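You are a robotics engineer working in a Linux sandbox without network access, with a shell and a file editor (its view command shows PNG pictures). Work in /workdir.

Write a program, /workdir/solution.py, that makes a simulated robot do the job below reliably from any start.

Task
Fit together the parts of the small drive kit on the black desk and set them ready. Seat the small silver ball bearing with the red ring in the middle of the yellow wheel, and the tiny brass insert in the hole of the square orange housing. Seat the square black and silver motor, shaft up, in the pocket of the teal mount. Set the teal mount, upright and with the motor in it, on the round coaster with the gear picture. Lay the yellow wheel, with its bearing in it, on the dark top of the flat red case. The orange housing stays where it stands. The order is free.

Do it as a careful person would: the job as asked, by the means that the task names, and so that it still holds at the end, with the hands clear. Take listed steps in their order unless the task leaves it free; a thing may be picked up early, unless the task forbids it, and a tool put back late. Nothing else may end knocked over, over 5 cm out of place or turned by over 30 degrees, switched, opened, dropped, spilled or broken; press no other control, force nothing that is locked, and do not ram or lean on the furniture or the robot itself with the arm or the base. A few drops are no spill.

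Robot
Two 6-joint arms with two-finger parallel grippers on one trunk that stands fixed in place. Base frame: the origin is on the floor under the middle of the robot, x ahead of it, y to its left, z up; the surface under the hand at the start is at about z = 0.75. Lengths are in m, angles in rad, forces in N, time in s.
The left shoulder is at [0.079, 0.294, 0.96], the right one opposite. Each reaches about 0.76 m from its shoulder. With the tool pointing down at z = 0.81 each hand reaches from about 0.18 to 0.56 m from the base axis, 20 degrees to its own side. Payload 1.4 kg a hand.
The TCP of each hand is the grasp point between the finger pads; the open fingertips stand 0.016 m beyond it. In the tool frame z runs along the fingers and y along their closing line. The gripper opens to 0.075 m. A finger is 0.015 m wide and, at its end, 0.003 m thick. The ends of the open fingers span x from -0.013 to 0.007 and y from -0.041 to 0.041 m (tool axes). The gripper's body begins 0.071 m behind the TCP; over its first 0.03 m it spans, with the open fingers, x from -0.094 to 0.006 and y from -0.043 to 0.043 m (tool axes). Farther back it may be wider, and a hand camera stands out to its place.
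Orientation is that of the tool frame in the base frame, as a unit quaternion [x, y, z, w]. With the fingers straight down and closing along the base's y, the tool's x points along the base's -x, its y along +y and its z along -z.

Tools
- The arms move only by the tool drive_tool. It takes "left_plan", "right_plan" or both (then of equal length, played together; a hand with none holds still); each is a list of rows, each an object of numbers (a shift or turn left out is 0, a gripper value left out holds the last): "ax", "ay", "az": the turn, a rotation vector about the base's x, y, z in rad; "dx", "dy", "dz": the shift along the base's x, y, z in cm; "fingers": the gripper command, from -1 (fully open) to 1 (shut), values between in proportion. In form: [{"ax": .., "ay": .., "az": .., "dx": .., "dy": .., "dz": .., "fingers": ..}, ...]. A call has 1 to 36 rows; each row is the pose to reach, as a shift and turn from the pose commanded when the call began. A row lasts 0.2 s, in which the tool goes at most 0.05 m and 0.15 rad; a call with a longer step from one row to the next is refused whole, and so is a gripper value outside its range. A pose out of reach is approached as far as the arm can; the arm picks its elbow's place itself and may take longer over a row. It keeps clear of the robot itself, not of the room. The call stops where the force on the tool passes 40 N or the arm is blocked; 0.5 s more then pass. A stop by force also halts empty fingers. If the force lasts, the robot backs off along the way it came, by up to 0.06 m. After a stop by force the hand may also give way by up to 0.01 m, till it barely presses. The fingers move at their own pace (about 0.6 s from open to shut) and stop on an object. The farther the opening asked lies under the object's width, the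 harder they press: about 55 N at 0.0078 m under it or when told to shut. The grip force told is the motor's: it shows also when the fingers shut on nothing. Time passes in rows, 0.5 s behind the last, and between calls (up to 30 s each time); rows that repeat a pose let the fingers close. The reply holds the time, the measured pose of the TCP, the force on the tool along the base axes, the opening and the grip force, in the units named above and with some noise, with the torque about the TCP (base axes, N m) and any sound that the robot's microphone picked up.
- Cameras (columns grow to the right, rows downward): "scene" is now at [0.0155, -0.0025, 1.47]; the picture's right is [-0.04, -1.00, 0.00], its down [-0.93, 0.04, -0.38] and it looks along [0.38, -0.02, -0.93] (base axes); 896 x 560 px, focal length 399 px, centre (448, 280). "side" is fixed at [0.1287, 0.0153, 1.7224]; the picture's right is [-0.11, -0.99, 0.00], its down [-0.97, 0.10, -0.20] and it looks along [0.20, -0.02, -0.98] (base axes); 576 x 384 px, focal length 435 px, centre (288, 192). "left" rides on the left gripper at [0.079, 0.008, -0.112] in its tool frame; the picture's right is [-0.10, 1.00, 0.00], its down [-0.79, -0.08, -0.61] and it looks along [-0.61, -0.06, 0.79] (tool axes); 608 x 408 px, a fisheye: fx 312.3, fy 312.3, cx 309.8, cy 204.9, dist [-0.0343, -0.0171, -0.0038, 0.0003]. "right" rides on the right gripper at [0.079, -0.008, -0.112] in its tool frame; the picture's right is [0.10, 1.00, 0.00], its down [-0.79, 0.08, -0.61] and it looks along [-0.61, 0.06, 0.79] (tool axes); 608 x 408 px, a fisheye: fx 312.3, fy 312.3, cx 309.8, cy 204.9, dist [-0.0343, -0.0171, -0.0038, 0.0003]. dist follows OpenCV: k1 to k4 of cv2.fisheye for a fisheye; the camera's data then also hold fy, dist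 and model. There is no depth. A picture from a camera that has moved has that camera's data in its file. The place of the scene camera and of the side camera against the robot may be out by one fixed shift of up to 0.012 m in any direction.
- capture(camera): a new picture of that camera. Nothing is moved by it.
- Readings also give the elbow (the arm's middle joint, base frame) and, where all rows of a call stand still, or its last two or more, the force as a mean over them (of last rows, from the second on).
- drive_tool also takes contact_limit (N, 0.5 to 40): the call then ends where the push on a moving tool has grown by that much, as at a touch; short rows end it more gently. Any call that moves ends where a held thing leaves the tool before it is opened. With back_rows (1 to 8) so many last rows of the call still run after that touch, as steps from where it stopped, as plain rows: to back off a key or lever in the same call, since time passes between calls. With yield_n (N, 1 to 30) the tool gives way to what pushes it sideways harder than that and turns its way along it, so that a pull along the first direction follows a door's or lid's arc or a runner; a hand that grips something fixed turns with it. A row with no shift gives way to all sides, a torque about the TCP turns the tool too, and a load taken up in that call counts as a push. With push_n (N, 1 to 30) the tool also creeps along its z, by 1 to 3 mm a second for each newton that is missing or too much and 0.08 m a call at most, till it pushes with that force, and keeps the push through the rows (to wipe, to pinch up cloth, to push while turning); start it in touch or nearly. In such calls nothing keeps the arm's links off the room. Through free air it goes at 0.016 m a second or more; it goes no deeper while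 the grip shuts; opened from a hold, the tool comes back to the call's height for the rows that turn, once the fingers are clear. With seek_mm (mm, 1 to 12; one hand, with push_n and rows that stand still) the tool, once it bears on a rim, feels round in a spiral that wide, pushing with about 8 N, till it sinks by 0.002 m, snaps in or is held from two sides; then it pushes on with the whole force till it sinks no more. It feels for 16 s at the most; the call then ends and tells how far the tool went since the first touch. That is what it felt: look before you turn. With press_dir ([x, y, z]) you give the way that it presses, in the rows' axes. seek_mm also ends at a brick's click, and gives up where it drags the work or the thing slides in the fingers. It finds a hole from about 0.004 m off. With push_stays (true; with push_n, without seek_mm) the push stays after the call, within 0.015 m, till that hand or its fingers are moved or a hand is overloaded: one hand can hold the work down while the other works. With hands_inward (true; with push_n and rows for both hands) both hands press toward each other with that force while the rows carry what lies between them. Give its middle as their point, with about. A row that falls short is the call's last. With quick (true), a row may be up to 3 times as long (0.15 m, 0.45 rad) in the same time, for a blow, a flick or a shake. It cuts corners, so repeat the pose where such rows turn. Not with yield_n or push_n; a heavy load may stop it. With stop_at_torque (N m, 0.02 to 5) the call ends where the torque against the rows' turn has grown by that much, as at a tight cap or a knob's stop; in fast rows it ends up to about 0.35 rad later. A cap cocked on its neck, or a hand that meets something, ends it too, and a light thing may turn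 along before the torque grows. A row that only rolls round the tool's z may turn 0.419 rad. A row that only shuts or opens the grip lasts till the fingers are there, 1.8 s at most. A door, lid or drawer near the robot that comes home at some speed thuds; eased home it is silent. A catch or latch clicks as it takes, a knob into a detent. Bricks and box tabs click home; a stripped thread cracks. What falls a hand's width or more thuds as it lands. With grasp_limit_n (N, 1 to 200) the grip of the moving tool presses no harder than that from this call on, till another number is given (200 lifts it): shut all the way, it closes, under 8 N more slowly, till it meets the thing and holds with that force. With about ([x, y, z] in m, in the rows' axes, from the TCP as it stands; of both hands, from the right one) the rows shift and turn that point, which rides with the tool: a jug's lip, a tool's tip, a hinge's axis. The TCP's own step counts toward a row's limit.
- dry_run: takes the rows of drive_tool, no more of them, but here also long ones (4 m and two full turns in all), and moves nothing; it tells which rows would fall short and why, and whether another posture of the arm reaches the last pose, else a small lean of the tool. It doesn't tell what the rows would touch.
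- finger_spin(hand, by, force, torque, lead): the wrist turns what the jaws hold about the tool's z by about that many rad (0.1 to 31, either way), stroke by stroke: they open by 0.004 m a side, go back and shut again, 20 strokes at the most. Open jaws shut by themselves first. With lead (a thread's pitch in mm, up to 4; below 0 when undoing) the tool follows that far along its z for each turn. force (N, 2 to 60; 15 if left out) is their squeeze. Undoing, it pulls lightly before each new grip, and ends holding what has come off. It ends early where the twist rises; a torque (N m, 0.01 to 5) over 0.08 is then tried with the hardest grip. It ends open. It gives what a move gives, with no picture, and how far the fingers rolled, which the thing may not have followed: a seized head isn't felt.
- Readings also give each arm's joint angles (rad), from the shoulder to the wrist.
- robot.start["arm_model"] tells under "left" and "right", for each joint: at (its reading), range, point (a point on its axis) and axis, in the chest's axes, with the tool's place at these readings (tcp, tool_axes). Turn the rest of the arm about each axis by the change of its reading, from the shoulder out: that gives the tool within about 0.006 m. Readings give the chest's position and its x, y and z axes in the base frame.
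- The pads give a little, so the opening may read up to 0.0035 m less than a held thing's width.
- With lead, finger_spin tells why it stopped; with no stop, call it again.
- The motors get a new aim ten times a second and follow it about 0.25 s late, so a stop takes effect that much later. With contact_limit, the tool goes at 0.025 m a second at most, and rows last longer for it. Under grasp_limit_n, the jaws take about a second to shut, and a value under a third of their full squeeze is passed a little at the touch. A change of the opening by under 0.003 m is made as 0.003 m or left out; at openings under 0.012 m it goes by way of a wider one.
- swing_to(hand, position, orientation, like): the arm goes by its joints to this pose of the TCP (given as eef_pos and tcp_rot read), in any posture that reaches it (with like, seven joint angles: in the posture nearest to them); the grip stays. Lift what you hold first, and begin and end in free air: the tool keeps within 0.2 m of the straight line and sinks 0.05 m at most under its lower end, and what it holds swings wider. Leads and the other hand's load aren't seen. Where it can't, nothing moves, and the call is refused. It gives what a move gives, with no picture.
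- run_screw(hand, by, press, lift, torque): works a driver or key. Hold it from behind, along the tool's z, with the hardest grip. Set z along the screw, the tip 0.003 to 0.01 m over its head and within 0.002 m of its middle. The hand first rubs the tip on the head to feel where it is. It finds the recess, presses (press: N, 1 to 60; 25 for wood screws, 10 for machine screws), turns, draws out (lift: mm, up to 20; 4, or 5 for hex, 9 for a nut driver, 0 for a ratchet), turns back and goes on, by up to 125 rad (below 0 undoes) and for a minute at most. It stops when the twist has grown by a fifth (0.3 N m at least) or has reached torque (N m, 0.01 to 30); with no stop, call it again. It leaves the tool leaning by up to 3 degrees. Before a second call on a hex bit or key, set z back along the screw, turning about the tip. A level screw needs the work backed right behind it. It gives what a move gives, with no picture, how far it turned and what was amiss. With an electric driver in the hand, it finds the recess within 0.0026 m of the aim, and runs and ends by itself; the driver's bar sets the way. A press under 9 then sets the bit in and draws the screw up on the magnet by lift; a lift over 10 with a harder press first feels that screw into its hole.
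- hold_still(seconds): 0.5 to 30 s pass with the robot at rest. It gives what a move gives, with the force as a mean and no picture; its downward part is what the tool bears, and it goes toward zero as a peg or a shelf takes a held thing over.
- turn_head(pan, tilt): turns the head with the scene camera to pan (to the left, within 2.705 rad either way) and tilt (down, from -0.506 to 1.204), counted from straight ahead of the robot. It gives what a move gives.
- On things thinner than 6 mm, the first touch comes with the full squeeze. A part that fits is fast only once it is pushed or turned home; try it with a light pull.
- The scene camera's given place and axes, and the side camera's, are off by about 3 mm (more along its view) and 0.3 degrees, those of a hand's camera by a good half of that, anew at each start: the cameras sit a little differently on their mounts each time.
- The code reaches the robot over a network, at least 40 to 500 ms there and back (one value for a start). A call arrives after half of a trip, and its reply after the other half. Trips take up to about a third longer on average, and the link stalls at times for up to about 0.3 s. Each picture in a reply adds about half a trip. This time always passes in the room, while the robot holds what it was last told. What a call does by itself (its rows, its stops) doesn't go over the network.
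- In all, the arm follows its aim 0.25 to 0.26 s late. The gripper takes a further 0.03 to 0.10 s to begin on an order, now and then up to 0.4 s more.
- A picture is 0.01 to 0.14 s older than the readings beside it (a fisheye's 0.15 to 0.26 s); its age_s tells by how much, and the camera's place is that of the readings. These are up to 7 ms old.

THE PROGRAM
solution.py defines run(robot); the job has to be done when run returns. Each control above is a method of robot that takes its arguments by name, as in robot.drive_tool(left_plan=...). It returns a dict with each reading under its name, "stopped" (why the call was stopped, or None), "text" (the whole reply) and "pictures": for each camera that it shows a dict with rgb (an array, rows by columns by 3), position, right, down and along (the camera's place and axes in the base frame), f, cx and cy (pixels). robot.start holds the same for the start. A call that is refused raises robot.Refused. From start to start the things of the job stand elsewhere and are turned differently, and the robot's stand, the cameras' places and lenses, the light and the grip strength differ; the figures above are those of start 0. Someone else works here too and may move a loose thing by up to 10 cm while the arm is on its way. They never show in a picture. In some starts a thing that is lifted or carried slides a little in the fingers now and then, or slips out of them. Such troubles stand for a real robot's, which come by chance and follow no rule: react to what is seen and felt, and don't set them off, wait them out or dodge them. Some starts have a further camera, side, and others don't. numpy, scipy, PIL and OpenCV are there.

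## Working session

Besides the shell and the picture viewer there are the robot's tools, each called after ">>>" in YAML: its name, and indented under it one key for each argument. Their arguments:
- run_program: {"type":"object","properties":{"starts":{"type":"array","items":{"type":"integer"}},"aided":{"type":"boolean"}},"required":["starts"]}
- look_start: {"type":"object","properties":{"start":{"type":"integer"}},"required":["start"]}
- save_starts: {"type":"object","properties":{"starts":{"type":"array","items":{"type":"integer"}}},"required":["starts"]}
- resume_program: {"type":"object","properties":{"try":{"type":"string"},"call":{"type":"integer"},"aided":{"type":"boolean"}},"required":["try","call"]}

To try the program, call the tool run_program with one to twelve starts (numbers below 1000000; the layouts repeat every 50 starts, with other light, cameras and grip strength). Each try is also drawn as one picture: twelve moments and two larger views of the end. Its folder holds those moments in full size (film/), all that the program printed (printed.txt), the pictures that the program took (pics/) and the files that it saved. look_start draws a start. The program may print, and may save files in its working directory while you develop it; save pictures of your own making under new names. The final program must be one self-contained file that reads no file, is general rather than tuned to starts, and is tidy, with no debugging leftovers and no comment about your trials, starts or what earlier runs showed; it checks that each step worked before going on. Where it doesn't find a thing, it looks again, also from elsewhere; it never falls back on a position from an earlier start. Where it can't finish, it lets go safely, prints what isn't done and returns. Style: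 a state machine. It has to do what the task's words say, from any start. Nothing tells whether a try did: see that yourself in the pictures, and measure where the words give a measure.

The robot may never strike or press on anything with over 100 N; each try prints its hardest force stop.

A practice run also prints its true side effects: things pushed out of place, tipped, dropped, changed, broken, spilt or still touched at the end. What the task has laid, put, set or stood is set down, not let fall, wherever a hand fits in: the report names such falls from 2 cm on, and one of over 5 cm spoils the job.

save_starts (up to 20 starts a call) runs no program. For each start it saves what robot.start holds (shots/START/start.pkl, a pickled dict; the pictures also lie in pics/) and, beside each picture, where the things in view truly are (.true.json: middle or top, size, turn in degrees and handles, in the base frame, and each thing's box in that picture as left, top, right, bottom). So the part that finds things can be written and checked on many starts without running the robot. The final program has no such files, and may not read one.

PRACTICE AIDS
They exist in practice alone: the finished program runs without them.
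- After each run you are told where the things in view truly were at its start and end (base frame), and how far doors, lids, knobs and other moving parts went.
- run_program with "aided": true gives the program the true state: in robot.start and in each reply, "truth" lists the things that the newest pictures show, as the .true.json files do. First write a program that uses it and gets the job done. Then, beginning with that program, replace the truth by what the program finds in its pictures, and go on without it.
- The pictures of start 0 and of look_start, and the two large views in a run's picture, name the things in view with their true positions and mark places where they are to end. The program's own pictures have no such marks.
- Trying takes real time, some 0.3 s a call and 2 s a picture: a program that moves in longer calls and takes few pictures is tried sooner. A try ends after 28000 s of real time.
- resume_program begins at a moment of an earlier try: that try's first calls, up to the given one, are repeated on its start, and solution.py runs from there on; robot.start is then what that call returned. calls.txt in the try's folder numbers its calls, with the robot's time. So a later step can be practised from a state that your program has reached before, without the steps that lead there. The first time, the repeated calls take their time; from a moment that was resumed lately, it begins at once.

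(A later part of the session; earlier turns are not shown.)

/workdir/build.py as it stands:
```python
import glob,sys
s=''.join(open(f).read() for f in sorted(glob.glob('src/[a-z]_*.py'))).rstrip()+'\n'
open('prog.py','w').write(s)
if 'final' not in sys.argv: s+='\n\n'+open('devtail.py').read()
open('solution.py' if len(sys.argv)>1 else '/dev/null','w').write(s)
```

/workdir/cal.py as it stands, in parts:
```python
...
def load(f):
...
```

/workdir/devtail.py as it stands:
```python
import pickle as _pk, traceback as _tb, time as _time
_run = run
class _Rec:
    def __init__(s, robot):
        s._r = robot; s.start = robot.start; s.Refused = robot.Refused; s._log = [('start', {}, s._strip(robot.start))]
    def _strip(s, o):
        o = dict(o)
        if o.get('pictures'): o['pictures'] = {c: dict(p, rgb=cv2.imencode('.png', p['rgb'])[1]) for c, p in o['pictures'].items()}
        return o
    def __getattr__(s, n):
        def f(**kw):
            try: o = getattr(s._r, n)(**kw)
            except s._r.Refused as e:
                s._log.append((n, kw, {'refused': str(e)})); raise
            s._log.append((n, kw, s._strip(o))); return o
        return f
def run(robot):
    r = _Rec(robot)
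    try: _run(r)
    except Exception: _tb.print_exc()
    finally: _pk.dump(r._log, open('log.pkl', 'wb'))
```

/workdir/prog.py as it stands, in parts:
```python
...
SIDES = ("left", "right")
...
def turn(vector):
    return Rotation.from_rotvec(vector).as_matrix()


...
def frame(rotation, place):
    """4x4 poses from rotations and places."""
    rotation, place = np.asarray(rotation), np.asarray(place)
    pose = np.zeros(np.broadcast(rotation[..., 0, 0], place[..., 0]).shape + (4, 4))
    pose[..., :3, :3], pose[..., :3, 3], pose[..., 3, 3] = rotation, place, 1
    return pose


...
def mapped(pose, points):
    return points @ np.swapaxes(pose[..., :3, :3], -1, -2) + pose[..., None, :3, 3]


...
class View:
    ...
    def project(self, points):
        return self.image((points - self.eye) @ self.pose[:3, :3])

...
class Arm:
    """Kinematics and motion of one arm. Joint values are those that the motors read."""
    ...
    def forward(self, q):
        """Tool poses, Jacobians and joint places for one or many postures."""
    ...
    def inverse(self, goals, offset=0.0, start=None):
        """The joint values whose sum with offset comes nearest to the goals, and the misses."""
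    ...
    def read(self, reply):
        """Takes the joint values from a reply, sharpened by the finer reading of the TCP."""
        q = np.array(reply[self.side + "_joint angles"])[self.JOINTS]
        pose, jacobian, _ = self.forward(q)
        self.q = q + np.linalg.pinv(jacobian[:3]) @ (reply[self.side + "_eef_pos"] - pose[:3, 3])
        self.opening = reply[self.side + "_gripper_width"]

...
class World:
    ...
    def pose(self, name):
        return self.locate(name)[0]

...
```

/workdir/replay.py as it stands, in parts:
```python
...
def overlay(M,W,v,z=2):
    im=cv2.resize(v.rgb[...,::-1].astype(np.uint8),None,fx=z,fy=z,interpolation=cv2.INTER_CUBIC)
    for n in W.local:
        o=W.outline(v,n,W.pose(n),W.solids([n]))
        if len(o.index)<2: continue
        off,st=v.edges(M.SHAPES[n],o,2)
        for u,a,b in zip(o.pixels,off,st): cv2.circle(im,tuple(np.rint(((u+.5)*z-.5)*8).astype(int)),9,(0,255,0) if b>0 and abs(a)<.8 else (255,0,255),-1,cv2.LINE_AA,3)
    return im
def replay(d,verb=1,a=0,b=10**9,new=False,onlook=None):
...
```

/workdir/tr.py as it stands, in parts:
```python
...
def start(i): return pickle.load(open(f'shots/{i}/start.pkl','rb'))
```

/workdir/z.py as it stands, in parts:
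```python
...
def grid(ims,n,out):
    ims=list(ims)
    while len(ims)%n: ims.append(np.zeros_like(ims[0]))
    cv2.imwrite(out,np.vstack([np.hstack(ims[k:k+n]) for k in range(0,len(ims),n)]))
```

```bash
cd /workdir && export OMP_NUM_THREADS=1 OPENBLAS_NUM_THREADS=1
timeout 500 python replay.py runs/007_start0 2 0 105
```

```text
[0 t=0] begin  
[1 t=1] survey  
      2 mv12 d[-90.6 219.9  13.6] err[-1.4  0.7  0. ] dq[-0.4  1.  -1.9 -1.8 -6.9  1.8] F[0]
      3 mv15 d[ -66.7 -316.8   13.1] err[-1.4 -0.5  1.4] dq[ -2.7   0.8   3.5  -7.2 -10.8  -6.5] F[0]
   4 scene 
   4 left coa mou whe hou cas mot bea ins
   4 right coa mou whe hou mot bea ins
[4 t=8] choose  
[4 t=8] approach insert ('left', 0.0, -60.0, -15.0, 0.16)
      5 mv18 d[ 132.1 -446.3 -129.8] err[-0.2 -1.   0.9] dq[ 0.6  1.9  0.7  0.7  5.1 -3.5] F[0]
   6 left coa mou whe cas !MOT ins | tip-part [-0.9 -3.8 80.9] fs [ 2.2 -2.4  0.3]
      7 mv5 d[  3.7   1.2 -41.9] err[-1.2  0.6 -0.2] dq[ -1.9   5.9 -12.6   5.3  -1.8   1.8] F[0]
   8 left coa mou whe cas !MOT ins | tip-part [-0.8 -2.5 39.3] fs [ 2.3 -2.4  0.3]
      9 mv4 d[  2.7   0.6 -25.2] err[ 1.  -0.1  1.1] dq[ 0.7  2.   1.1  0.1 -1.7  0.4] F[0]
      10 mv2 d[-0.8 -0.  -1.4] err[ 0.1  0.6 -0.9] dq[-0.1  3.  -9.5  7.6 -3.4  0. ] F[0]
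      11 mv2 d[-0.2 -0.5  1.2] err[-0.2  0.6 -1.5] dq[ 1.4 -2.4 -2.   1.8  2.1 -0.1] F[0]
      12 mv2 d[ 0.3 -0.6  1.5] err[-0.5  0.4 -1.4] dq[-0.4 -2.1 -2.   1.6 -1.2 -2. ] F[0]
      13 mv2 d[ 0.4 -0.4  1.4] err[ 1.6 -2.1  4.8] dq[  1.3  -3.5  27.  -18.8   5.3  -0.1] F[0]
      14 mv2 d[-1.5  2.1 -4.8] err[ 2.2 -1.6  2.2] dq[ 0.5 -2.1 14.5 -4.8 -0.9  0.1] F[0]
   15 left coa whe cas !MOT ins | tip-part [ 2.5  1.3 15.8] fs [ 2.3 -2.4  0.3]
      16 mv3 d[ -2.4   1.3 -11.8] err[-1.6  0.1 -3. ] dq[-1.  -5.9 -1.5  1.8  3.5  0.8] F[0]
      17 mv2 d[ 1.5 -0.2  2.8] err[-2.2  1.  -1.7] dq[-1.8 -5.7  2.2 -7.2  0.6  1. ] F[0]
      18 mv2 d[ 2.  -0.9  1.9] err[-1.7  1.  -1.8] dq[ 0.9 -3.4 -2.1 -2.4  5.1 -0.1] F[0]
      19 mv2 d[ 1.6 -0.9  1.8] err[-0.6  0.4 -0.8] dq[-1.9 -2.   0.  -1.4 -4.1 -0. ] F[0]
      20 mv2 d[ 0.5 -0.5  0.5] err[ 4.5 -3.8  3.7] dq[ 0.2  4.7  9.7  7.5 -2.1  0. ] F[0]
      21 mv2 d[-4.1  3.7 -3.4] err[-2.6  4.1 -1.1] dq[  3.6   1.9 -11.7  -6.    3.    0. ] F[0]
   22 left coa whe !MOT ins | tip-part [-5.3  0.8  2.8] fs [ 2.3 -2.5  0.3]
      23 mv2 d[ 2.  -4.6  1.3] err[ 0.5 -1.5 -0.9] dq[-3.1 -3.8  4.6  2.7 -4.  -0. ] F[0]
      24 mv2 d[-0.5  1.4  0.9] err[ 0.9 -0.5  1.7] dq[ 0.   7.2 -6.   5.4 -1.3  0. ] F[0]
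      25 mv2 d[-0.8  0.5 -1.7] err[-0.2 -0.9  2.5] dq[-0.9  5.6 -0.2 -2.2  1.9 -0.1] F[0]
      26 mv2 d[ 0.2  0.8 -2.5] err[ 0.2  0.4 -0.5] dq[ 1.4 -1.5  0.9 -0.4  1.4 -0.1] F[0]
   27 left coa whe !MOT ins | tip-part [-0.   0.6  3.9] fs [ 2.3 -2.5  0.2]
[27 t=39] grasp insert 
   29 left coa whe !MOT | tip-part [-0.1  1.2  6.7] fs [ 4.  -2.1 -3.9]
[29 t=41] carry insert 
      30 mv5 d[-0.  0. 14.] err[-1.   1.2 -1.6] dq[ 0.5 -0.2 -7.   2.   0.5 -0.2] F[0]
   31 left coa whe cas !MOT !INS | part-host [ 141.8 -135.4   12. ] lean [0.3 0.1] inhand [ 1.4 -1.2 22.7] w 7.7 TRUE [ 142.7 -132.9   16. ]
      32 mv4 d[-0.   0.  24.5] err[ 0.3 -0.   0.4] dq[ 0.4  2.  -1.8  1.7 -0.1  0. ] F[0]
      33 mv24 d[ 47.9 191.5  -0.2] err[ 3.  -0.4  0.7] dq[-1.  -3.7 11.3 -1.4 -5.5 -0.4] F[0]
[33 t=51] align insert 
   34 left coa mou whe hou !INS | part-host [ 4.1  0.5 40.3] lean [-0.4 -0.2] inhand [ 1.3 -1.2 22.7] w 7.7 TRUE [ 3.6  2.  44. ]
      35 mv3 d[-4.   0.5 -8.8] err[0.4 0.5 0.2] dq[ 1.8  2.5 -3.2  3.5 -0.3 -2.2] F[0]
   36 left coa mou whe hou !INS | part-host [ 0.9  1.1 32.2] lean [-0.3 -0. ] inhand [ 1.3 -1.2 22.7] w 7.7 TRUE [ 0.5  2.2 36. ]
      37 mv2 d[-0.7  0.2 -5.7] err[ 0.3 -0.1  0.8] dq[ 1.   2.5 -0.9  0.5  1.6 -1.9] F[0]
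      38 mv2 d[-0.5 -1.2 -0.1] err[-2.9  0.4 -2.9] dq[ 0.2 -9.7  1.7 -6.8  3.  -0.1] F[0]
      39 mv2 d[ 2.5 -0.4  2.2] err[-2.5  0.1 -0.8] dq[-0.5 -4.5  2.  -8.9  2.7 -0.1] F[0]
      40 mv2 d[ 2.3 -0.1  0.8] err[-0.8  0.2 -0.5] dq[ 0.6 -3.4  2.7 -4.5  1.5  0.1] F[0]
      41 mv2 d[ 0.7 -0.2  0.5] err[ 2.8 -0.9  1.6] dq[-1.9  6.6 -1.8  9.4 -4.1  0. ] F[0]
      42 mv2 d[-2.6  0.8 -1.7] err[-0.5  0.5  0.1] dq[ 1.1  2.2 -3.9  1.2  0.4 -0.1] F[0]
   43 left coa mou whe hou !INS | part-host [-0.5  1.4 26.5] lean [-0.1 -0.5] inhand [ 1.3 -1.2 22.7] w 7.7 TRUE [-0.8  2.9 30. ]
      44 mv2 d[ 0.2 -1.3 -0.4] err[-1.5  0.5 -1.7] dq[ -0.3 -11.5  10.5 -13.   -0.2   2. ] F[0]
      45 mv2 d[ 1.3 -0.4  1.8] err[ 1.4 -1.  -0.8] dq[-0.7 -2.8  2.9  4.6  2.3  3.9] F[0]
      46 mv2 d[-1.4  0.9  0.8] err[-0.2  0.6  0.5] dq[ 0.4  1.9 -1.2 -1.2 -0.8  4.5] F[0]
      47 mv2 d[ 0.2 -0.6 -0.1] err[ 0.5 -0.7  0.5] dq[-0.9  3.1 -2.3  3.9 -0.1 -2.7] F[0]
      48 mv2 d[-0.5  0.6 -1. ] err[-0.1  0.4  0.9] dq[ 1.6  2.9 -1.2 -1.3  1.6 -0. ] F[0]
      49 mv2 d[ 0.1 -0.3 -0.9] err[ 0.2 -0.4 -0.3] dq[-1.4 -3.8  5.1 -3.3 -1.   0.1] F[0]
   50 left coa mou whe hou !INS | part-host [ 0.3  0.  25.9] lean [ 0.1 -0.1] inhand [ 1.3 -1.2 22.8] w 7.7 TRUE [-0.3  1.  30. ]
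[50 t=68] lower insert 
      51 mv5 d[ 0.  -0.  -6.3] err[ 2.1 -0.2  4.4] dq[-0.3  8.9  4.8 -5.1 -3.8 -1.8] F[0] contact
   52 left coa mou whe hou !INS | part-host [ 2.2  0.3 24.3] lean [-0.4 -0.3] inhand [ 1.3 -1.2 22.8] w 7.7 TRUE [ 1.7  1.5 28. ]
      53 mv2 d[-2.   0.2 -4.4] err[ 2.2 -0.2  4.2] dq[ 0.   9.7  2.8 -2.7 -3.  -2. ] F[0] contact
   54 left coa mou whe hou !INS | part-host [ 2.2  0.2 24.3] lean [-0.5 -0.2] inhand [ 1.3 -1.2 22.8] w 7.7 TRUE [ 1.7  1.5 28. ]
[54 t=72] release insert 
      55 mv3 d[0. 0. 0.] err[0.2 0.1 1.2] dq[-1.6  2.6  0.8 -2.2 -4.1  0. ] F[ 2.4 -0.3 -2.3] contact
      56 mv5 d[-0.   0.  19.9] err[ 1.5 -0.   0.2] dq[ 0.5 -0.9  3.3  1.7 -1.3  0.1] F[0]
   57 left coa mou whe hou | part-host [ 2.5  0.3 15.5] lean [-0.  0.] TRUE [ 0.  0. 25.]
[57 t=76] survey insert 
      58 mv5 d[-0.  0. 37.] err[-1.8 -0.2  0.7] dq[-1.6  6.5 -8.7  1.2  0.3 -2. ] F[0]
      59 mv12 d[-185.7  240.9  125.6] err[-0.2  0.7  1.4] dq[ 2.4 11.8 -3.6  4.5 -2.  -3.9] F[0]
   60 scene coa mou whe hou cas mot bea
[60 t=81] choose insert 
[60 t=81] approach bearing ('left', 0.0, -30.0, -45.0, 0.17)
      61 mv14 d[  59.5 -228.9 -132.5] err[-0.4 -3.2 -1.6] dq[ -3.9 -14.3  10.3  -3.9   9.7  -5.5] F[0]
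   62 left mou hou mot bea | tip-part [ 1.4 -4.9 83.1] fs [ 4.  -2.2 -3.9]
      63 mv6 d[  0.9   4.7 -46. ] err[-0.1  2.3  0.1] dq[ 5.5  5.1 -7.   3.8 -1.4  5.9] F[0]
   64 left mou mot bea | tip-part [-1.3  0.6 37.3] fs [ 4.  -2.2 -3.9]
      65 mv4 d[  0.9  -1.1 -25.1] err[ 0.1 -0.1  0.4] dq[-2.7 -1.1  3.7 -4.8 -4.3 -1.9] F[0]
   66 left mou mot bea | tip-part [-0.1  1.  12.9] fs [ 4.  -2.2 -3.9]
      67 mv3 d[-0.4 -0.8 -9.8] err[ 1.3 -0.3  1.4] dq[ 0.5  1.8  5.5 -5.9 -0.2  3.4] F[0]
      68 mv2 d[-1.3  0.3 -1.4] err[ 1.2 -0.5  1.3] dq[-0.6 -0.4  8.  -8.4 -1.3 -0.1] F[0]
      69 mv2 d[-1.2  0.5 -1.3] err[ 1.1 -0.7  1.3] dq[-0.4  1.2  5.8 -5.9  0.2 -0.1] F[0]
      70 mv2 d[-1.1  0.5 -1.3] err[ 1.  -0.7  1.3] dq[-0.5  5.3 -0.   0.3  0.3 -0.1] F[0]
      71 mv2 d[-0.9  0.6 -1.4] err[ 1.  -0.3  1.3] dq[-0.3  7.9 -4.   4.5 -2.6 -4.1] F[0]
      72 mv2 d[-0.9  0.2 -1.2] err[ 0.9 -0.6  1.3] dq[ 0.2  6.3 -1.7  1.8  0.8 -1. ] F[0]
   73 left mou mot bea | tip-part [1.  0.6 4.2] fs [ 4.  -2.2 -3.9]
      74 mv2 d[-1.1 -0.  -1.3] err[1.2 0.  1.1] dq[-0.   4.6  0.   0.2 -2.8  0. ] F[0]
      75 mv2 d[-1.1 -0.  -1.2] err[1.5 0.6 1.2] dq[  3.   -4.   12.7 -14.3  -1.5   1.2] F[0]
      76 mv2 d[-1.6 -0.6 -1.1] err[1.4 0.2 1.3] dq[ 3.6  8.  -4.   4.7  1.4 -0.1] F[0]
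      77 mv2 d[-1.2 -0.2 -1.3] err[ 1.1 -0.2  1.1] dq[-1.7  1.8  4.  -4.2 -4.1  0. ] F[0]
      78 mv2 d[-1.1  0.2 -1.1] err[ 0.9 -0.3  1. ] dq[-1.  -0.3  6.2 -6.8 -2.2  0.2] F[0]
      79 mv2 d[-0.8  0.4 -1. ] err[ 0.8 -0.2  1. ] dq[ 1.   0.   5.6 -6.4  0.6 -0.2] F[0]
   80 left mou mot bea | tip-part [1.1 0.9 4. ] fs [ 4.  -2.2 -3.9]
      81 mv2 d[-1.1  0.5 -1. ] err[ 1.1 -0.6  0.9] dq[-0.2 -0.4  6.  -4.9  0.1 -0. ] F[0]
      82 mv2 d[-1.1  0.5 -0.9] err[ 1.2 -0.4  0.9] dq[ 0.5  3.2  0.9  0.7 -0.3  0.1] F[0]
      83 mv2 d[-1.1  0.5 -0.9] err[ 1.  -0.4  0.9] dq[  0.1  10.8 -10.2  12.6  -0.1   0. ] F[0]
      84 mv2 d[-0.7  0.3 -0.9] err[ 1.1 -0.7  0.9] dq[ 1.7  1.6  3.  -1.7  4.2  2. ] F[0]
      85 mv2 d[-1.5 -0.2 -0.9] err[1.4 0.4 0.8] dq[ 2.8  5.  -2.5  4.2 -1.1  0. ] F[0]
      86 mv2 d[-1.2 -0.4 -0.8] err[ 1.3 -0.2  0.9] dq[ 0.4 -0.5  6.2 -5.3 -1.4  0.1] F[0]
   87 left mou mot bea | tip-part [1.1 0.9 3.8] fs [ 4.  -2.2 -3.9]
      88 mv2 d[-1.4 -0.3 -0.9] err[1.3 0.7 0.8] dq[ 3.7  4.3 -1.6  2.6 -0.1  2. ] F[0]
      89 mv2 d[-1.2 -0.7 -0.8] err[1.2 0.6 0.7] dq[ 3.2  4.8 -2.5  3.4 -0.7  2.2] F[0]
      90 mv2 d[-1.1 -0.6 -0.8] err[ 1.1 -0.1  0.8] dq[-1.3  3.9 -0.3  1.4 -4.1 -0.2] F[0]
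      91 mv2 d[-1.   0.1 -0.9] err[ 1.  -0.1  0.9] dq[  1.   -5.3  12.6 -13.4  -0.7  -1.8] F[0]
      92 mv2 d[-1.1  0.2 -0.9] err[ 1.1 -0.2  1.1] dq[ -1.1  13.2 -12.1  14.2  -3.    1.8] F[0]
      93 mv2 d[-0.9  0.1 -1.2] err[ 1.  -0.2  0.8] dq[-0.7  3.9 -0.5  1.4 -3.1 -2. ] F[0]
[93 t=121] grasp bearing 
   95 left mou mot bea | tip-part [ 1.8 -0.4  4. ] fs [ 4.  -2.2 -3.9]
[95 t=122] carry bearing 
      96 mv5 d[-0.  0. 14.] err[ -9.6   2.4 -10.9] dq[ -1.4 -37.3  -9.6   7.8   8.6   0.1] F[0]
   97 left mot bea | part-host [-147.1   57.2    2.9] lean [ 2.2 -0. ] inhand [ 3.3 -0.2 20.1] w 20.4 TRUE [-146.6   56.9    6. ]
      98 mv4 d[-0.1  0.  26.3] err[-3.2  1.4 -4.5] dq[ -0.2 -11.7  -8.7   9.1   0.1  -0. ] F[0]
      99 mv2 d[ 3.  -1.4  4.5] err[-0.6 -0.3 -0.7] dq[-2.1 -4.   1.5 -1.2  0.1 -0. ] F[0]
      100 mv16 d[  98.5 -121.1    1.1] err[-6.  -3.2 -4.1] dq[-7.3 -9.7 -2.6 -1.1 16.5 -2. ] F[0]
[100 t=131] align bearing 
   101 left whe hou cas !MOT bea | part-host [-2.2 -7.1 24. ] lean [0.5 1.1] inhand [ 3.4 -0.3 20. ] w 20.4 TRUE [-2.1 -6.4 27. ]
      102 mv2 d[ 6.2  3.3 -0.2] err[-0.1 -2.9 -0.9] dq[-3.3 -2.7  2.1  5.3  6.1  1.9] F[0]
      103 mv2 d[0.1 2.6 0.3] err[ 0.  -0.6  0.3] dq[1.2 0.7 0.4 0.3 5.5 0.1] F[0]
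   104 left whe hou cas !MOT bea | part-host [ 0.7 -2.7 23.6] lean [-0.1 -0. ] inhand [ 3.4 -0.4 19.9] w 20.4 TRUE [ 1.4 -2.8 27. ]
      105 mv2 d[ 1.5  2.4 -4.6] err[-3.3  2.8 -1.6] dq[-0.6 -0.1 -9.6 -3.7 -3.7 -0.1] F[0]
```

```bash
cd /workdir && export OMP_NUM_THREADS=1 OPENBLAS_NUM_THREADS=1 && cat > joints.py <<'E'
import pickle,sys; from prog import *
np.set_printoptions(precision=1,suppress=True,linewidth=220)
class R: pass
def moves(d):
    L=pickle.load(open(d+'/log.pkl','rb')); r=R(); r.start=dict(L[0][2]); r.start['pictures']={c:dict(p,rgb=np.zeros((4,4,3))) for c,p in r.start['pictures'].items()}
    A={s:Arm(r,s) for s in SIDES}; out=[]
    for k,(n,kw,o) in enumerate(L):
        if n!='drive_tool' or 'refused' in o: continue
        for s in SIDES:
            if s+'_plan' not in kw: continue
            a=A[s]; rows=kw[s+'_plan']; P=np.array([frame(turn([r.get(x,0) for x in('ax','ay','az')])@a.aim[:3,:3],a.aim[:3,3]+np.array([r.get(x,0) for x in('dx','dy','dz')])/100) for r in rows])
            qc=a.inverse(np.vstack([a.aim[None],P]),start=a.q)[0]; q0=a.q; a.read(o); a.aim=P[-1]
            out.append(dict(k=k,s=s,qc=qc,q0=q0,q=a.q,raw=np.array(o[s+'_joint angles'])[a.JOINTS],o=o,F=o[s+'_wrist_force']))
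    return out
if __name__=='__main__':
    for m in moves(sys.argv[1]):
        if int(sys.argv[2])<=m['k']<=int(sys.argv[3]):
            print(f"{m['k']:3d}",' | '.join('%6.1f %6.1f %5.1f'%((m['qc'][-1,j]-m['qc'][0,j])*1e3,(m['q'][j]-m['q0'][j])*1e3,(m['qc'][-1,j]-m['q'][j])*1e3) for j in range(5)))
E
echo "per joint: dcmd dq lead(cmd-q)"; python joints.py runs/007_start0 5 56
```

```text
per joint: dcmd dq lead(cmd-q)
  5 1275.3 1267.5   3.9 | 1153.1 1129.8  13.3 | -1195.3 -1181.1  -8.1 |   73.3   72.2   3.2 |  -53.5  -60.0  -4.4
  7  -14.0   -4.7  -5.4 |   24.0   18.5  18.9 |  133.9  131.6  -5.8 | -151.3 -148.8   0.8 |    0.0    1.9  -6.3
  9   -5.8   -6.9  -4.4 |   30.6   29.9  19.6 |   40.8   37.2  -2.2 |  -73.4  -72.4  -0.2 |   -2.2   -1.3  -7.1
 10    0.0    0.1  -4.5 |    2.7    0.1  22.3 |    0.0    9.5 -11.7 |   -0.0   -7.6   7.4 |   -3.1   -0.0 -10.2
 11   -0.0   -1.4  -3.1 |    0.0    2.4  19.9 |   -6.6   -2.9 -15.4 |    3.1    3.2   7.3 |   -2.4   -5.2  -7.4
 12    0.0    0.4  -3.5 |    0.0    2.1  17.8 |   -5.9   -4.3 -17.0 |    4.8    3.5   8.6 |   -1.8   -0.1  -9.0
 13    0.0   -1.3  -2.2 |  -25.5    0.3  -8.0 |    0.0  -27.0  10.0 |   -0.0   18.8 -10.2 |    0.0   -5.3  -3.7
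 14    0.0   -0.5  -1.7 |   -2.3   -0.8  -9.4 |   11.9   11.6  10.3 |   -6.5  -13.3  -3.4 |    7.4    3.2   0.5
 16    8.7    4.8   2.3 |   36.9   14.3  13.2 |   29.6   33.9   5.9 |  -33.3  -36.0  -0.7 |    5.8    2.1   4.2
 17   -0.0    1.8   0.5 |  -31.2   -0.7 -17.3 |   -0.0   -2.2   8.2 |    0.0    7.2  -7.9 |    5.0    5.1   4.1
 18    0.0   -0.9   1.4 |   -3.7   -1.4 -19.6 |    0.0    2.1   6.1 |    2.1   -2.3  -3.5 |    4.6   -0.4   9.1
 19    0.0    1.9  -0.5 |   -3.8   -2.6 -20.8 |    0.0   -0.0   6.2 |   -3.6   -2.7  -4.4 |    1.9    7.0   4.0
 20    0.0   -0.2  -0.3 |   -0.0   -4.7 -16.1 |  -19.4  -12.2  -1.1 |   -0.0   -7.5   3.1 |    0.0    2.1   1.9
 21    0.0   -3.6   3.2 |   29.1    1.6  11.3 |   22.7   22.6  -1.0 |    9.2   13.0  -0.8 |  -10.3   -4.8  -3.6
 23   -0.0    3.1   0.1 |    2.7    6.9   7.2 |  -21.7  -19.1  -3.6 |  -10.3   -7.0  -4.0 |  -11.6   -7.0  -8.2
 24    0.0   -0.0   0.1 |  -32.2  -10.9 -14.1 |   11.6   10.5  -2.5 |    8.5   -2.6   7.0 |   16.2    5.0   3.0
 25    0.0    0.9  -0.8 |   32.5    1.6  16.8 |  -12.7   -5.8  -9.5 |    4.3    7.6   3.8 |  -12.4   -3.3  -6.0
 26    0.0   -1.4   0.6 |    4.4    7.0  14.1 |    0.0   -0.9  -8.6 |   -9.2   -1.9  -3.6 |   14.4    2.8   5.6
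 28    0.0   -0.0   0.7 |    0.0    9.4   4.7 |    0.0  -14.8   6.2 |    0.0    4.7  -8.3 |    0.0    0.7   4.9
 30    0.0   -0.5   1.2 |  -36.0  -17.4 -13.9 |  -37.3  -14.7 -16.5 |   51.6   37.2   6.0 |    0.0   -0.5   5.4
 32    0.0   -0.4   1.6 |  -23.5  -25.5 -11.9 |  -50.5  -50.1 -16.8 |   75.0   73.7   7.3 |    0.0    0.1   5.2
 33 -481.5 -473.9  -6.0 | -312.3 -308.2 -16.0 |  603.3  580.5   5.9 | -290.5 -280.0  -3.2 |    1.2    6.9  -0.4
 35   -0.0   -1.7  -4.3 |   35.7    3.6  16.1 |   25.9   31.4   0.4 |  -26.6  -30.4   0.6 |  -11.3   -3.1  -8.6
 37   -0.0   -1.0  -3.3 |   10.2    8.3  18.0 |    6.4    6.6   0.2 |  -12.9  -12.6   0.4 |    0.0   -1.6  -7.0
 38   11.0    5.5   2.2 |   -0.0    9.7   8.3 |    0.0   -1.7   2.0 |   -0.0    6.8  -6.5 |   13.4    2.8   3.6
 39   -0.0    0.5   1.7 |  -28.2   -2.4 -17.5 |    0.0   -2.0   3.9 |    1.1    3.3  -8.6 |    1.9   -0.2   5.6
 40    0.0   -0.6   2.3 |   -4.0   -1.5 -20.0 |   -1.0   -0.2   3.1 |   -7.7   -4.9 -11.4 |    3.1    2.2   6.6
 41    0.0    1.9   0.4 |   -2.7  -10.0 -12.7 |    2.2    4.6   0.8 |   -3.7  -14.0  -1.1 |    0.0    4.1   2.5
 42   -0.0   -1.1   1.5 |   35.1    3.2  19.2 |    0.0    3.9  -3.2 |   15.1    6.4   7.6 |    0.0   -0.4   2.9
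 44    0.0    0.3   1.2 |    3.8   15.7   7.3 |  -14.9  -15.7  -2.3 |    1.6   14.8  -5.6 |  -16.8   -8.3  -5.6
 45   -0.0    0.7   0.5 |  -36.8   -8.5 -21.0 |   18.4    7.4   8.8 |  -15.4  -17.4  -3.6 |   -0.0   -2.3  -3.3
 46    0.0   -0.4   0.9 |   -2.5   -4.9 -18.5 |    2.5    4.3   7.0 |    7.5    5.6  -1.7 |   13.9    5.2   5.4
 47   -0.0    0.9  -0.1 |    0.0   -3.1 -15.5 |   -0.0    2.3   4.7 |   -5.3   -5.4  -1.6 |  -12.9   -1.5  -6.0
 48    0.0   -1.6   1.5 |   29.4    1.9  12.0 |  -11.6   -2.0  -4.9 |    7.3    5.4   0.3 |   14.0    0.9   7.1
 49    0.0    1.4   0.1 |    1.7    6.1   7.6 |    0.0   -5.1   0.3 |   -6.2    0.9  -6.7 |  -14.1   -0.7  -6.3
 51    2.0    0.3   1.9 |   11.7    2.0  17.3 |   13.7    2.5  11.5 |  -17.6  -13.1 -11.2 |   12.6    3.8   2.6
 53   -0.0   -0.3   2.2 |    9.3   -0.8  27.4 |    4.4    2.1  13.8 |   -7.0   -2.5 -15.7 |    2.7   -0.7   6.0
 55    0.0    1.6   0.6 |  -46.7   -2.6 -16.7 |  -18.4   -0.8  -3.8 |   14.8    2.2  -3.1 |    0.3    4.1   2.2
 56   -0.0   -0.5   1.2 |  -34.6  -31.0 -20.3 |  -28.2  -30.6  -1.4 |   61.4   57.6   0.8 |   -0.0    1.3   0.9
```

```bash
cd /workdir && export OMP_NUM_THREADS=1 OPENBLAS_NUM_THREADS=1 && cat > show.py <<'E'
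"""show.py RUNDIR calls,.. [radius] [--new] [--raw]: crops round the fingertips with the fitted model"""
import sys; from replay import *; from z import *
A=[x for x in sys.argv[1:] if not x.startswith('--')]
ks=[int(x) for x in A[1].split(',')]; r=int(A[2]) if len(A)>2 else 70; ims={}
def on(M,J,F,s):
    if F.k in ks:
        v=J.view; z=1 if r==0 else 3
        im=overlay(M,J.world,v,z) if '--raw' not in sys.argv else cv2.resize(v.rgb[...,::-1].astype(np.uint8),None,fx=z,fy=z,interpolation=cv2.INTER_CUBIC)
        if r:
            c=v.project(M.mapped(J.world.pose(v.camera),M.TIP)[0])*z; im=cv2.copyMakeBorder(im,600,600,600,600,0); x,y=int(c[0])+600,int(c[1])+600
            im=cv2.resize(im[y-r*z:y+r*z,x-r*z:x+r*z],(450,450),interpolation=cv2.INTER_AREA)
        else: im=cv2.resize(im,(608,408))
        cv2.putText(im,str(F.k),(4,18),0,.6,(255,255,255),1); ims[F.k]=im
replay(A[0],-1,0,max(ks),'--new' in sys.argv,on)
grid(list(ims.values()),min(len(ims),4 if r else 3),'v/a.png')
E
timeout 300 python show.py runs/007_start0 27,29,31,34,50,54,57,104 55
```

```text
(no output)
```

View /workdir/v/a.png

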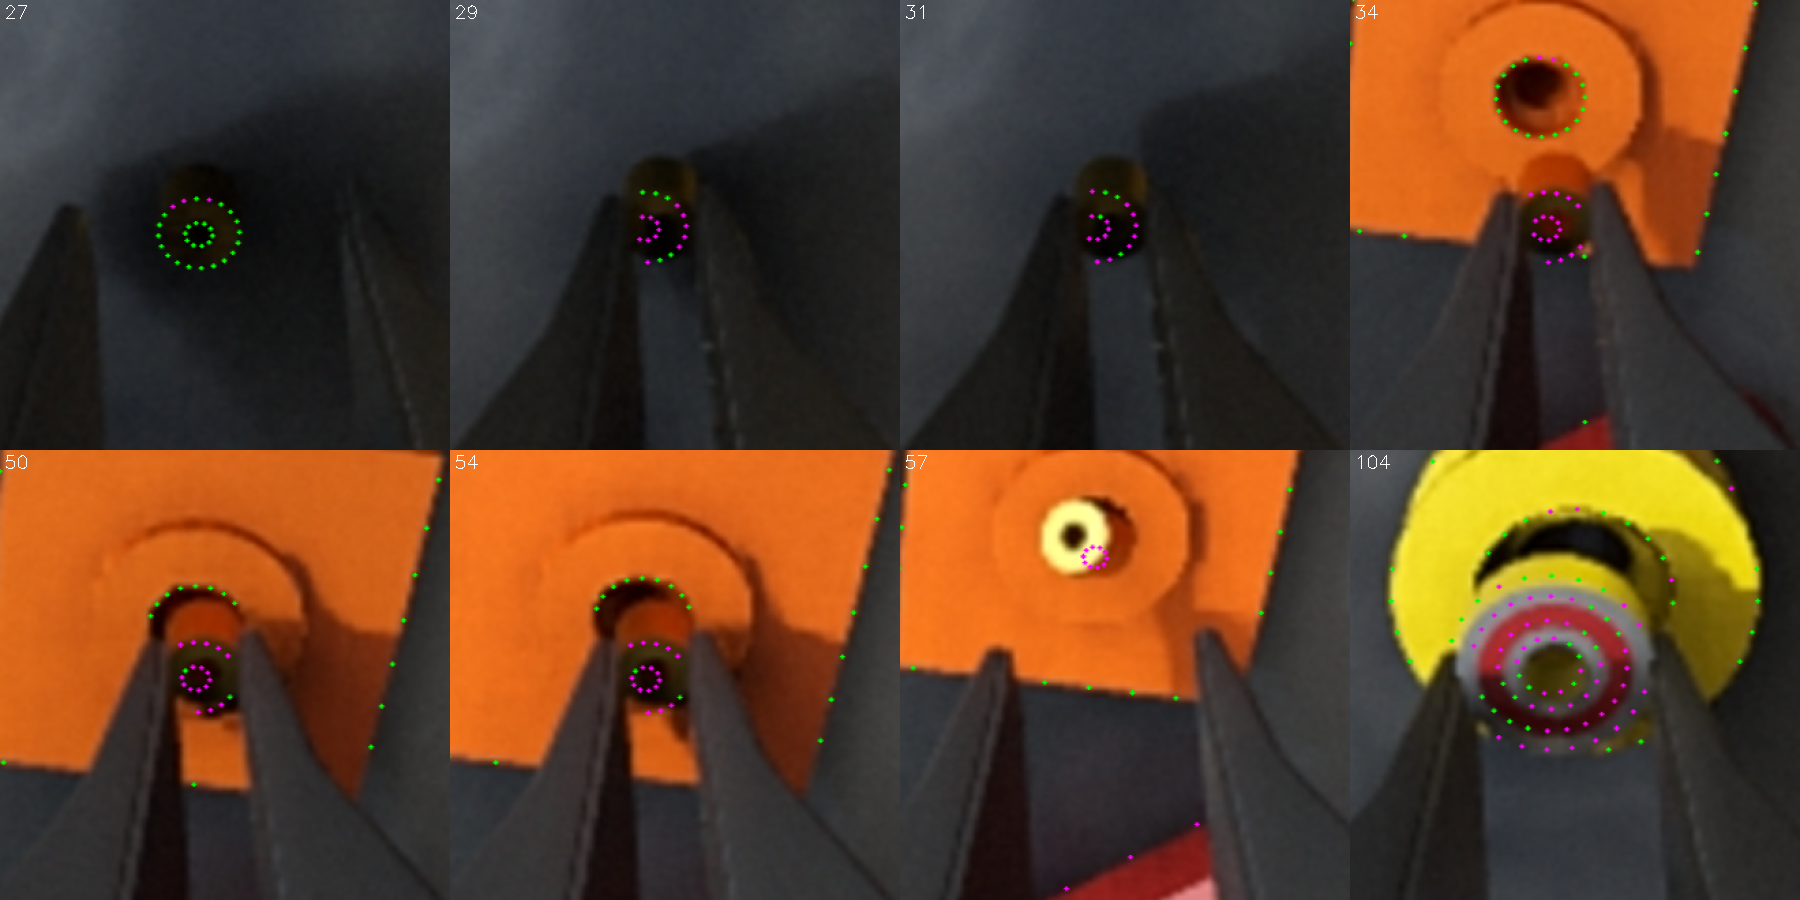

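```bash
cd /workdir && export OMP_NUM_THREADS=1 OPENBLAS_NUM_THREADS=1 && cat > j2.py <<'E'
from joints import *
np.set_printoptions(precision=2,suppress=True,linewidth=220)
for d,a,b in (('runs/007_start0',7,28),('runs/007_start0',33,56),('runs/007_start0',63,95),('runs/007_start6',7,30)):
    M=[m for m in moves(d) if a<=m['k']<=b and m['s']=='left']
    L=pickle.load(open(d+'/log.pkl','rb')); r=R(); r.start=dict(L[0][2]); r.start['pictures']={c:dict(p,rgb=np.zeros((4,4,3))) for c,p in r.start['pictures'].items()}; A=Arm(r,'left')
    X=[];T=[];E=[];F=[]
    for m in M:
        P,J,_=A.forward(m['q']); f=np.r_[m['F'],m['o']['left_moment']]; X.append(m['qc'][-1]-m['q']); T.append(-J.T@f); F.append(-f); E.append(J@X[-1])
    X=np.array(X);T=np.array(T);E=np.array(E);F=np.array(F); X1=np.c_[X,np.ones(len(X))]
    K=np.linalg.lstsq(X1,T,rcond=None)[0]; print(d,a,len(X),'q',M[0]['q']); print(K.T.round(1)); print('res',(T-X1@K).std(0),'tau sd',T.std(0),'range',T.min(0),T.max(0))
E
python j2.py
```

```text
runs/007_start0 7 18 q [ 0.79  1.11  0.81  1.24  1.52 -0.21]
[[-21.2  -0.4  -9.2   5.2  33.6 -24.7  -0.1]
 [ 28.5  23.1 133.4 148.4 -18.8 -20.6   0.2]
 [ 26.4  -5.5 185.4 240.9 -29.3 -87.9   0.4]
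 [ 12.3 -23.  141.2 201.5 -23.7 -94.9   0.3]
 [  6.    0.2   4.4   0.8  -5.6   5.1   0. ]
 [  0.5  -1.4   4.    9.2   1.9  -0.5   0. ]]
res [0.11 0.36 0.63 0.55 0.05 0.02] tau sd [0.2  0.63 1.15 1.09 0.05 0.05] range [-0.32 -1.01 -1.75 -1.65 -0.12 -0.09] [0.37 1.07 1.72 1.83 0.13 0.08]
runs/007_start0 33 18 q [0.31 0.81 1.37 0.98 1.53 0.1 ]
[[  14.2    0.6  -22.7  -17.     9.2   -7.2    0.1]
 [ -91.5   27.2  111.9   13.    37.9    3.9    0.1]
 [-181.5  -10.6  191.5   79.    46.8  -45.2    0.3]
 [-121.5  -26.8  121.    70.7   23.7  -46.1    0.3]
 [  -9.1    0.1    8.6    6.9    0.8    4.    -0.1]
 [   8.3    0.1   -4.    -3.4   -2.3    3.6    0. ]]
res [0.16 0.36 0.58 0.38 0.07 0.03] tau sd [0.21 0.81 1.06 0.8  0.08 0.04] range [-0.29 -0.58 -1.59 -1.2  -0.22 -0.07] [0.46 2.87 2.18 1.42 0.11 0.1 ]
runs/007_start0 63 27 q [ 0.43  0.43  2.08  0.66  1.52 -0.05]
[[ 26.1   4.1  10.1  -1.3  -3.1  38.1  -0.2]
 [-25.3  42.3  76.   12.   -8.4  10.2  -0.2]
 [-51.9   3.  119.9  40.1 -13.   15.6  -0.2]
 [-31.8 -21.2  54.2  27.3  -7.2   8.6  -0.1]
 [ -6.8   0.6  -2.4   2.3   5.6 -20.6   0.1]
 [  1.4   1.2   1.6  -1.    0.1   7.2  -0.1]]
res [0.13 0.23 0.37 0.2  0.08 0.03] tau sd [0.34 1.11 1.13 0.47 0.14 0.06] range [-0.18  0.06 -0.37 -1.04 -0.33 -0.08] [0.97 4.52 4.01 0.62 0.19 0.16]
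runs/007_start6 7 18 q [0.59 0.67 1.63 0.78 1.53 0.09]
[[  43.7   -3.8   17.9   24.5  -19.2  -30.7    0. ]
 [  -7.7    8.4   64.1   45.1   -0.9   -4.1    0. ]
 [  15.   -31.5  127.8  138.4   58.3 -101.3    0. ]
 [  12.7  -32.7   79.2  100.6   49.1  -84.3    0. ]
 [ -23.5    1.2   -6.6   -9.2   19.2   13.3   -0. ]
 [   7.6    1.7    2.4    4.1   -7.5   -2.6    0. ]]
res [0.15 0.23 0.47 0.32 0.07 0.04] tau sd [0.25 0.37 1.01 0.79 0.12 0.05] range [-0.48 -0.85 -1.58 -1.21 -0.24 -0.08] [0.42 0.51 1.39 1.   0.2  0.12]
```

```bash
cd /workdir && ls && wc -l src/*.py && ls runs
```

```text
V.pkl
a6.py
ba.py
build.py
cal.py
cam.py
dev.py
devtail.py
e1.py
e2.py
e3.py
em.py
em2.py
fing.py
j2.py
joints.py
kin.py
pics
prog.py
replay.py
runs
shots
show.py
solution.py
src
start0
t2.py
t3.py
t4.py
t5.py
t6.py
t_search.py
tr.py
v
vis.py
z.py
  125 src/a_geometry.py
  127 src/b_things.py
  174 src/c_view.py
  160 src/d_arm.py
  244 src/e_world.py
  124 src/f_plan.py
  260 src/g_job.py
 1214 total
003_start0
004_start0
005_start10
005_start16
005_start23
005_start29
005_start3
005_start5
006_start0
007_start0
007_start6
```

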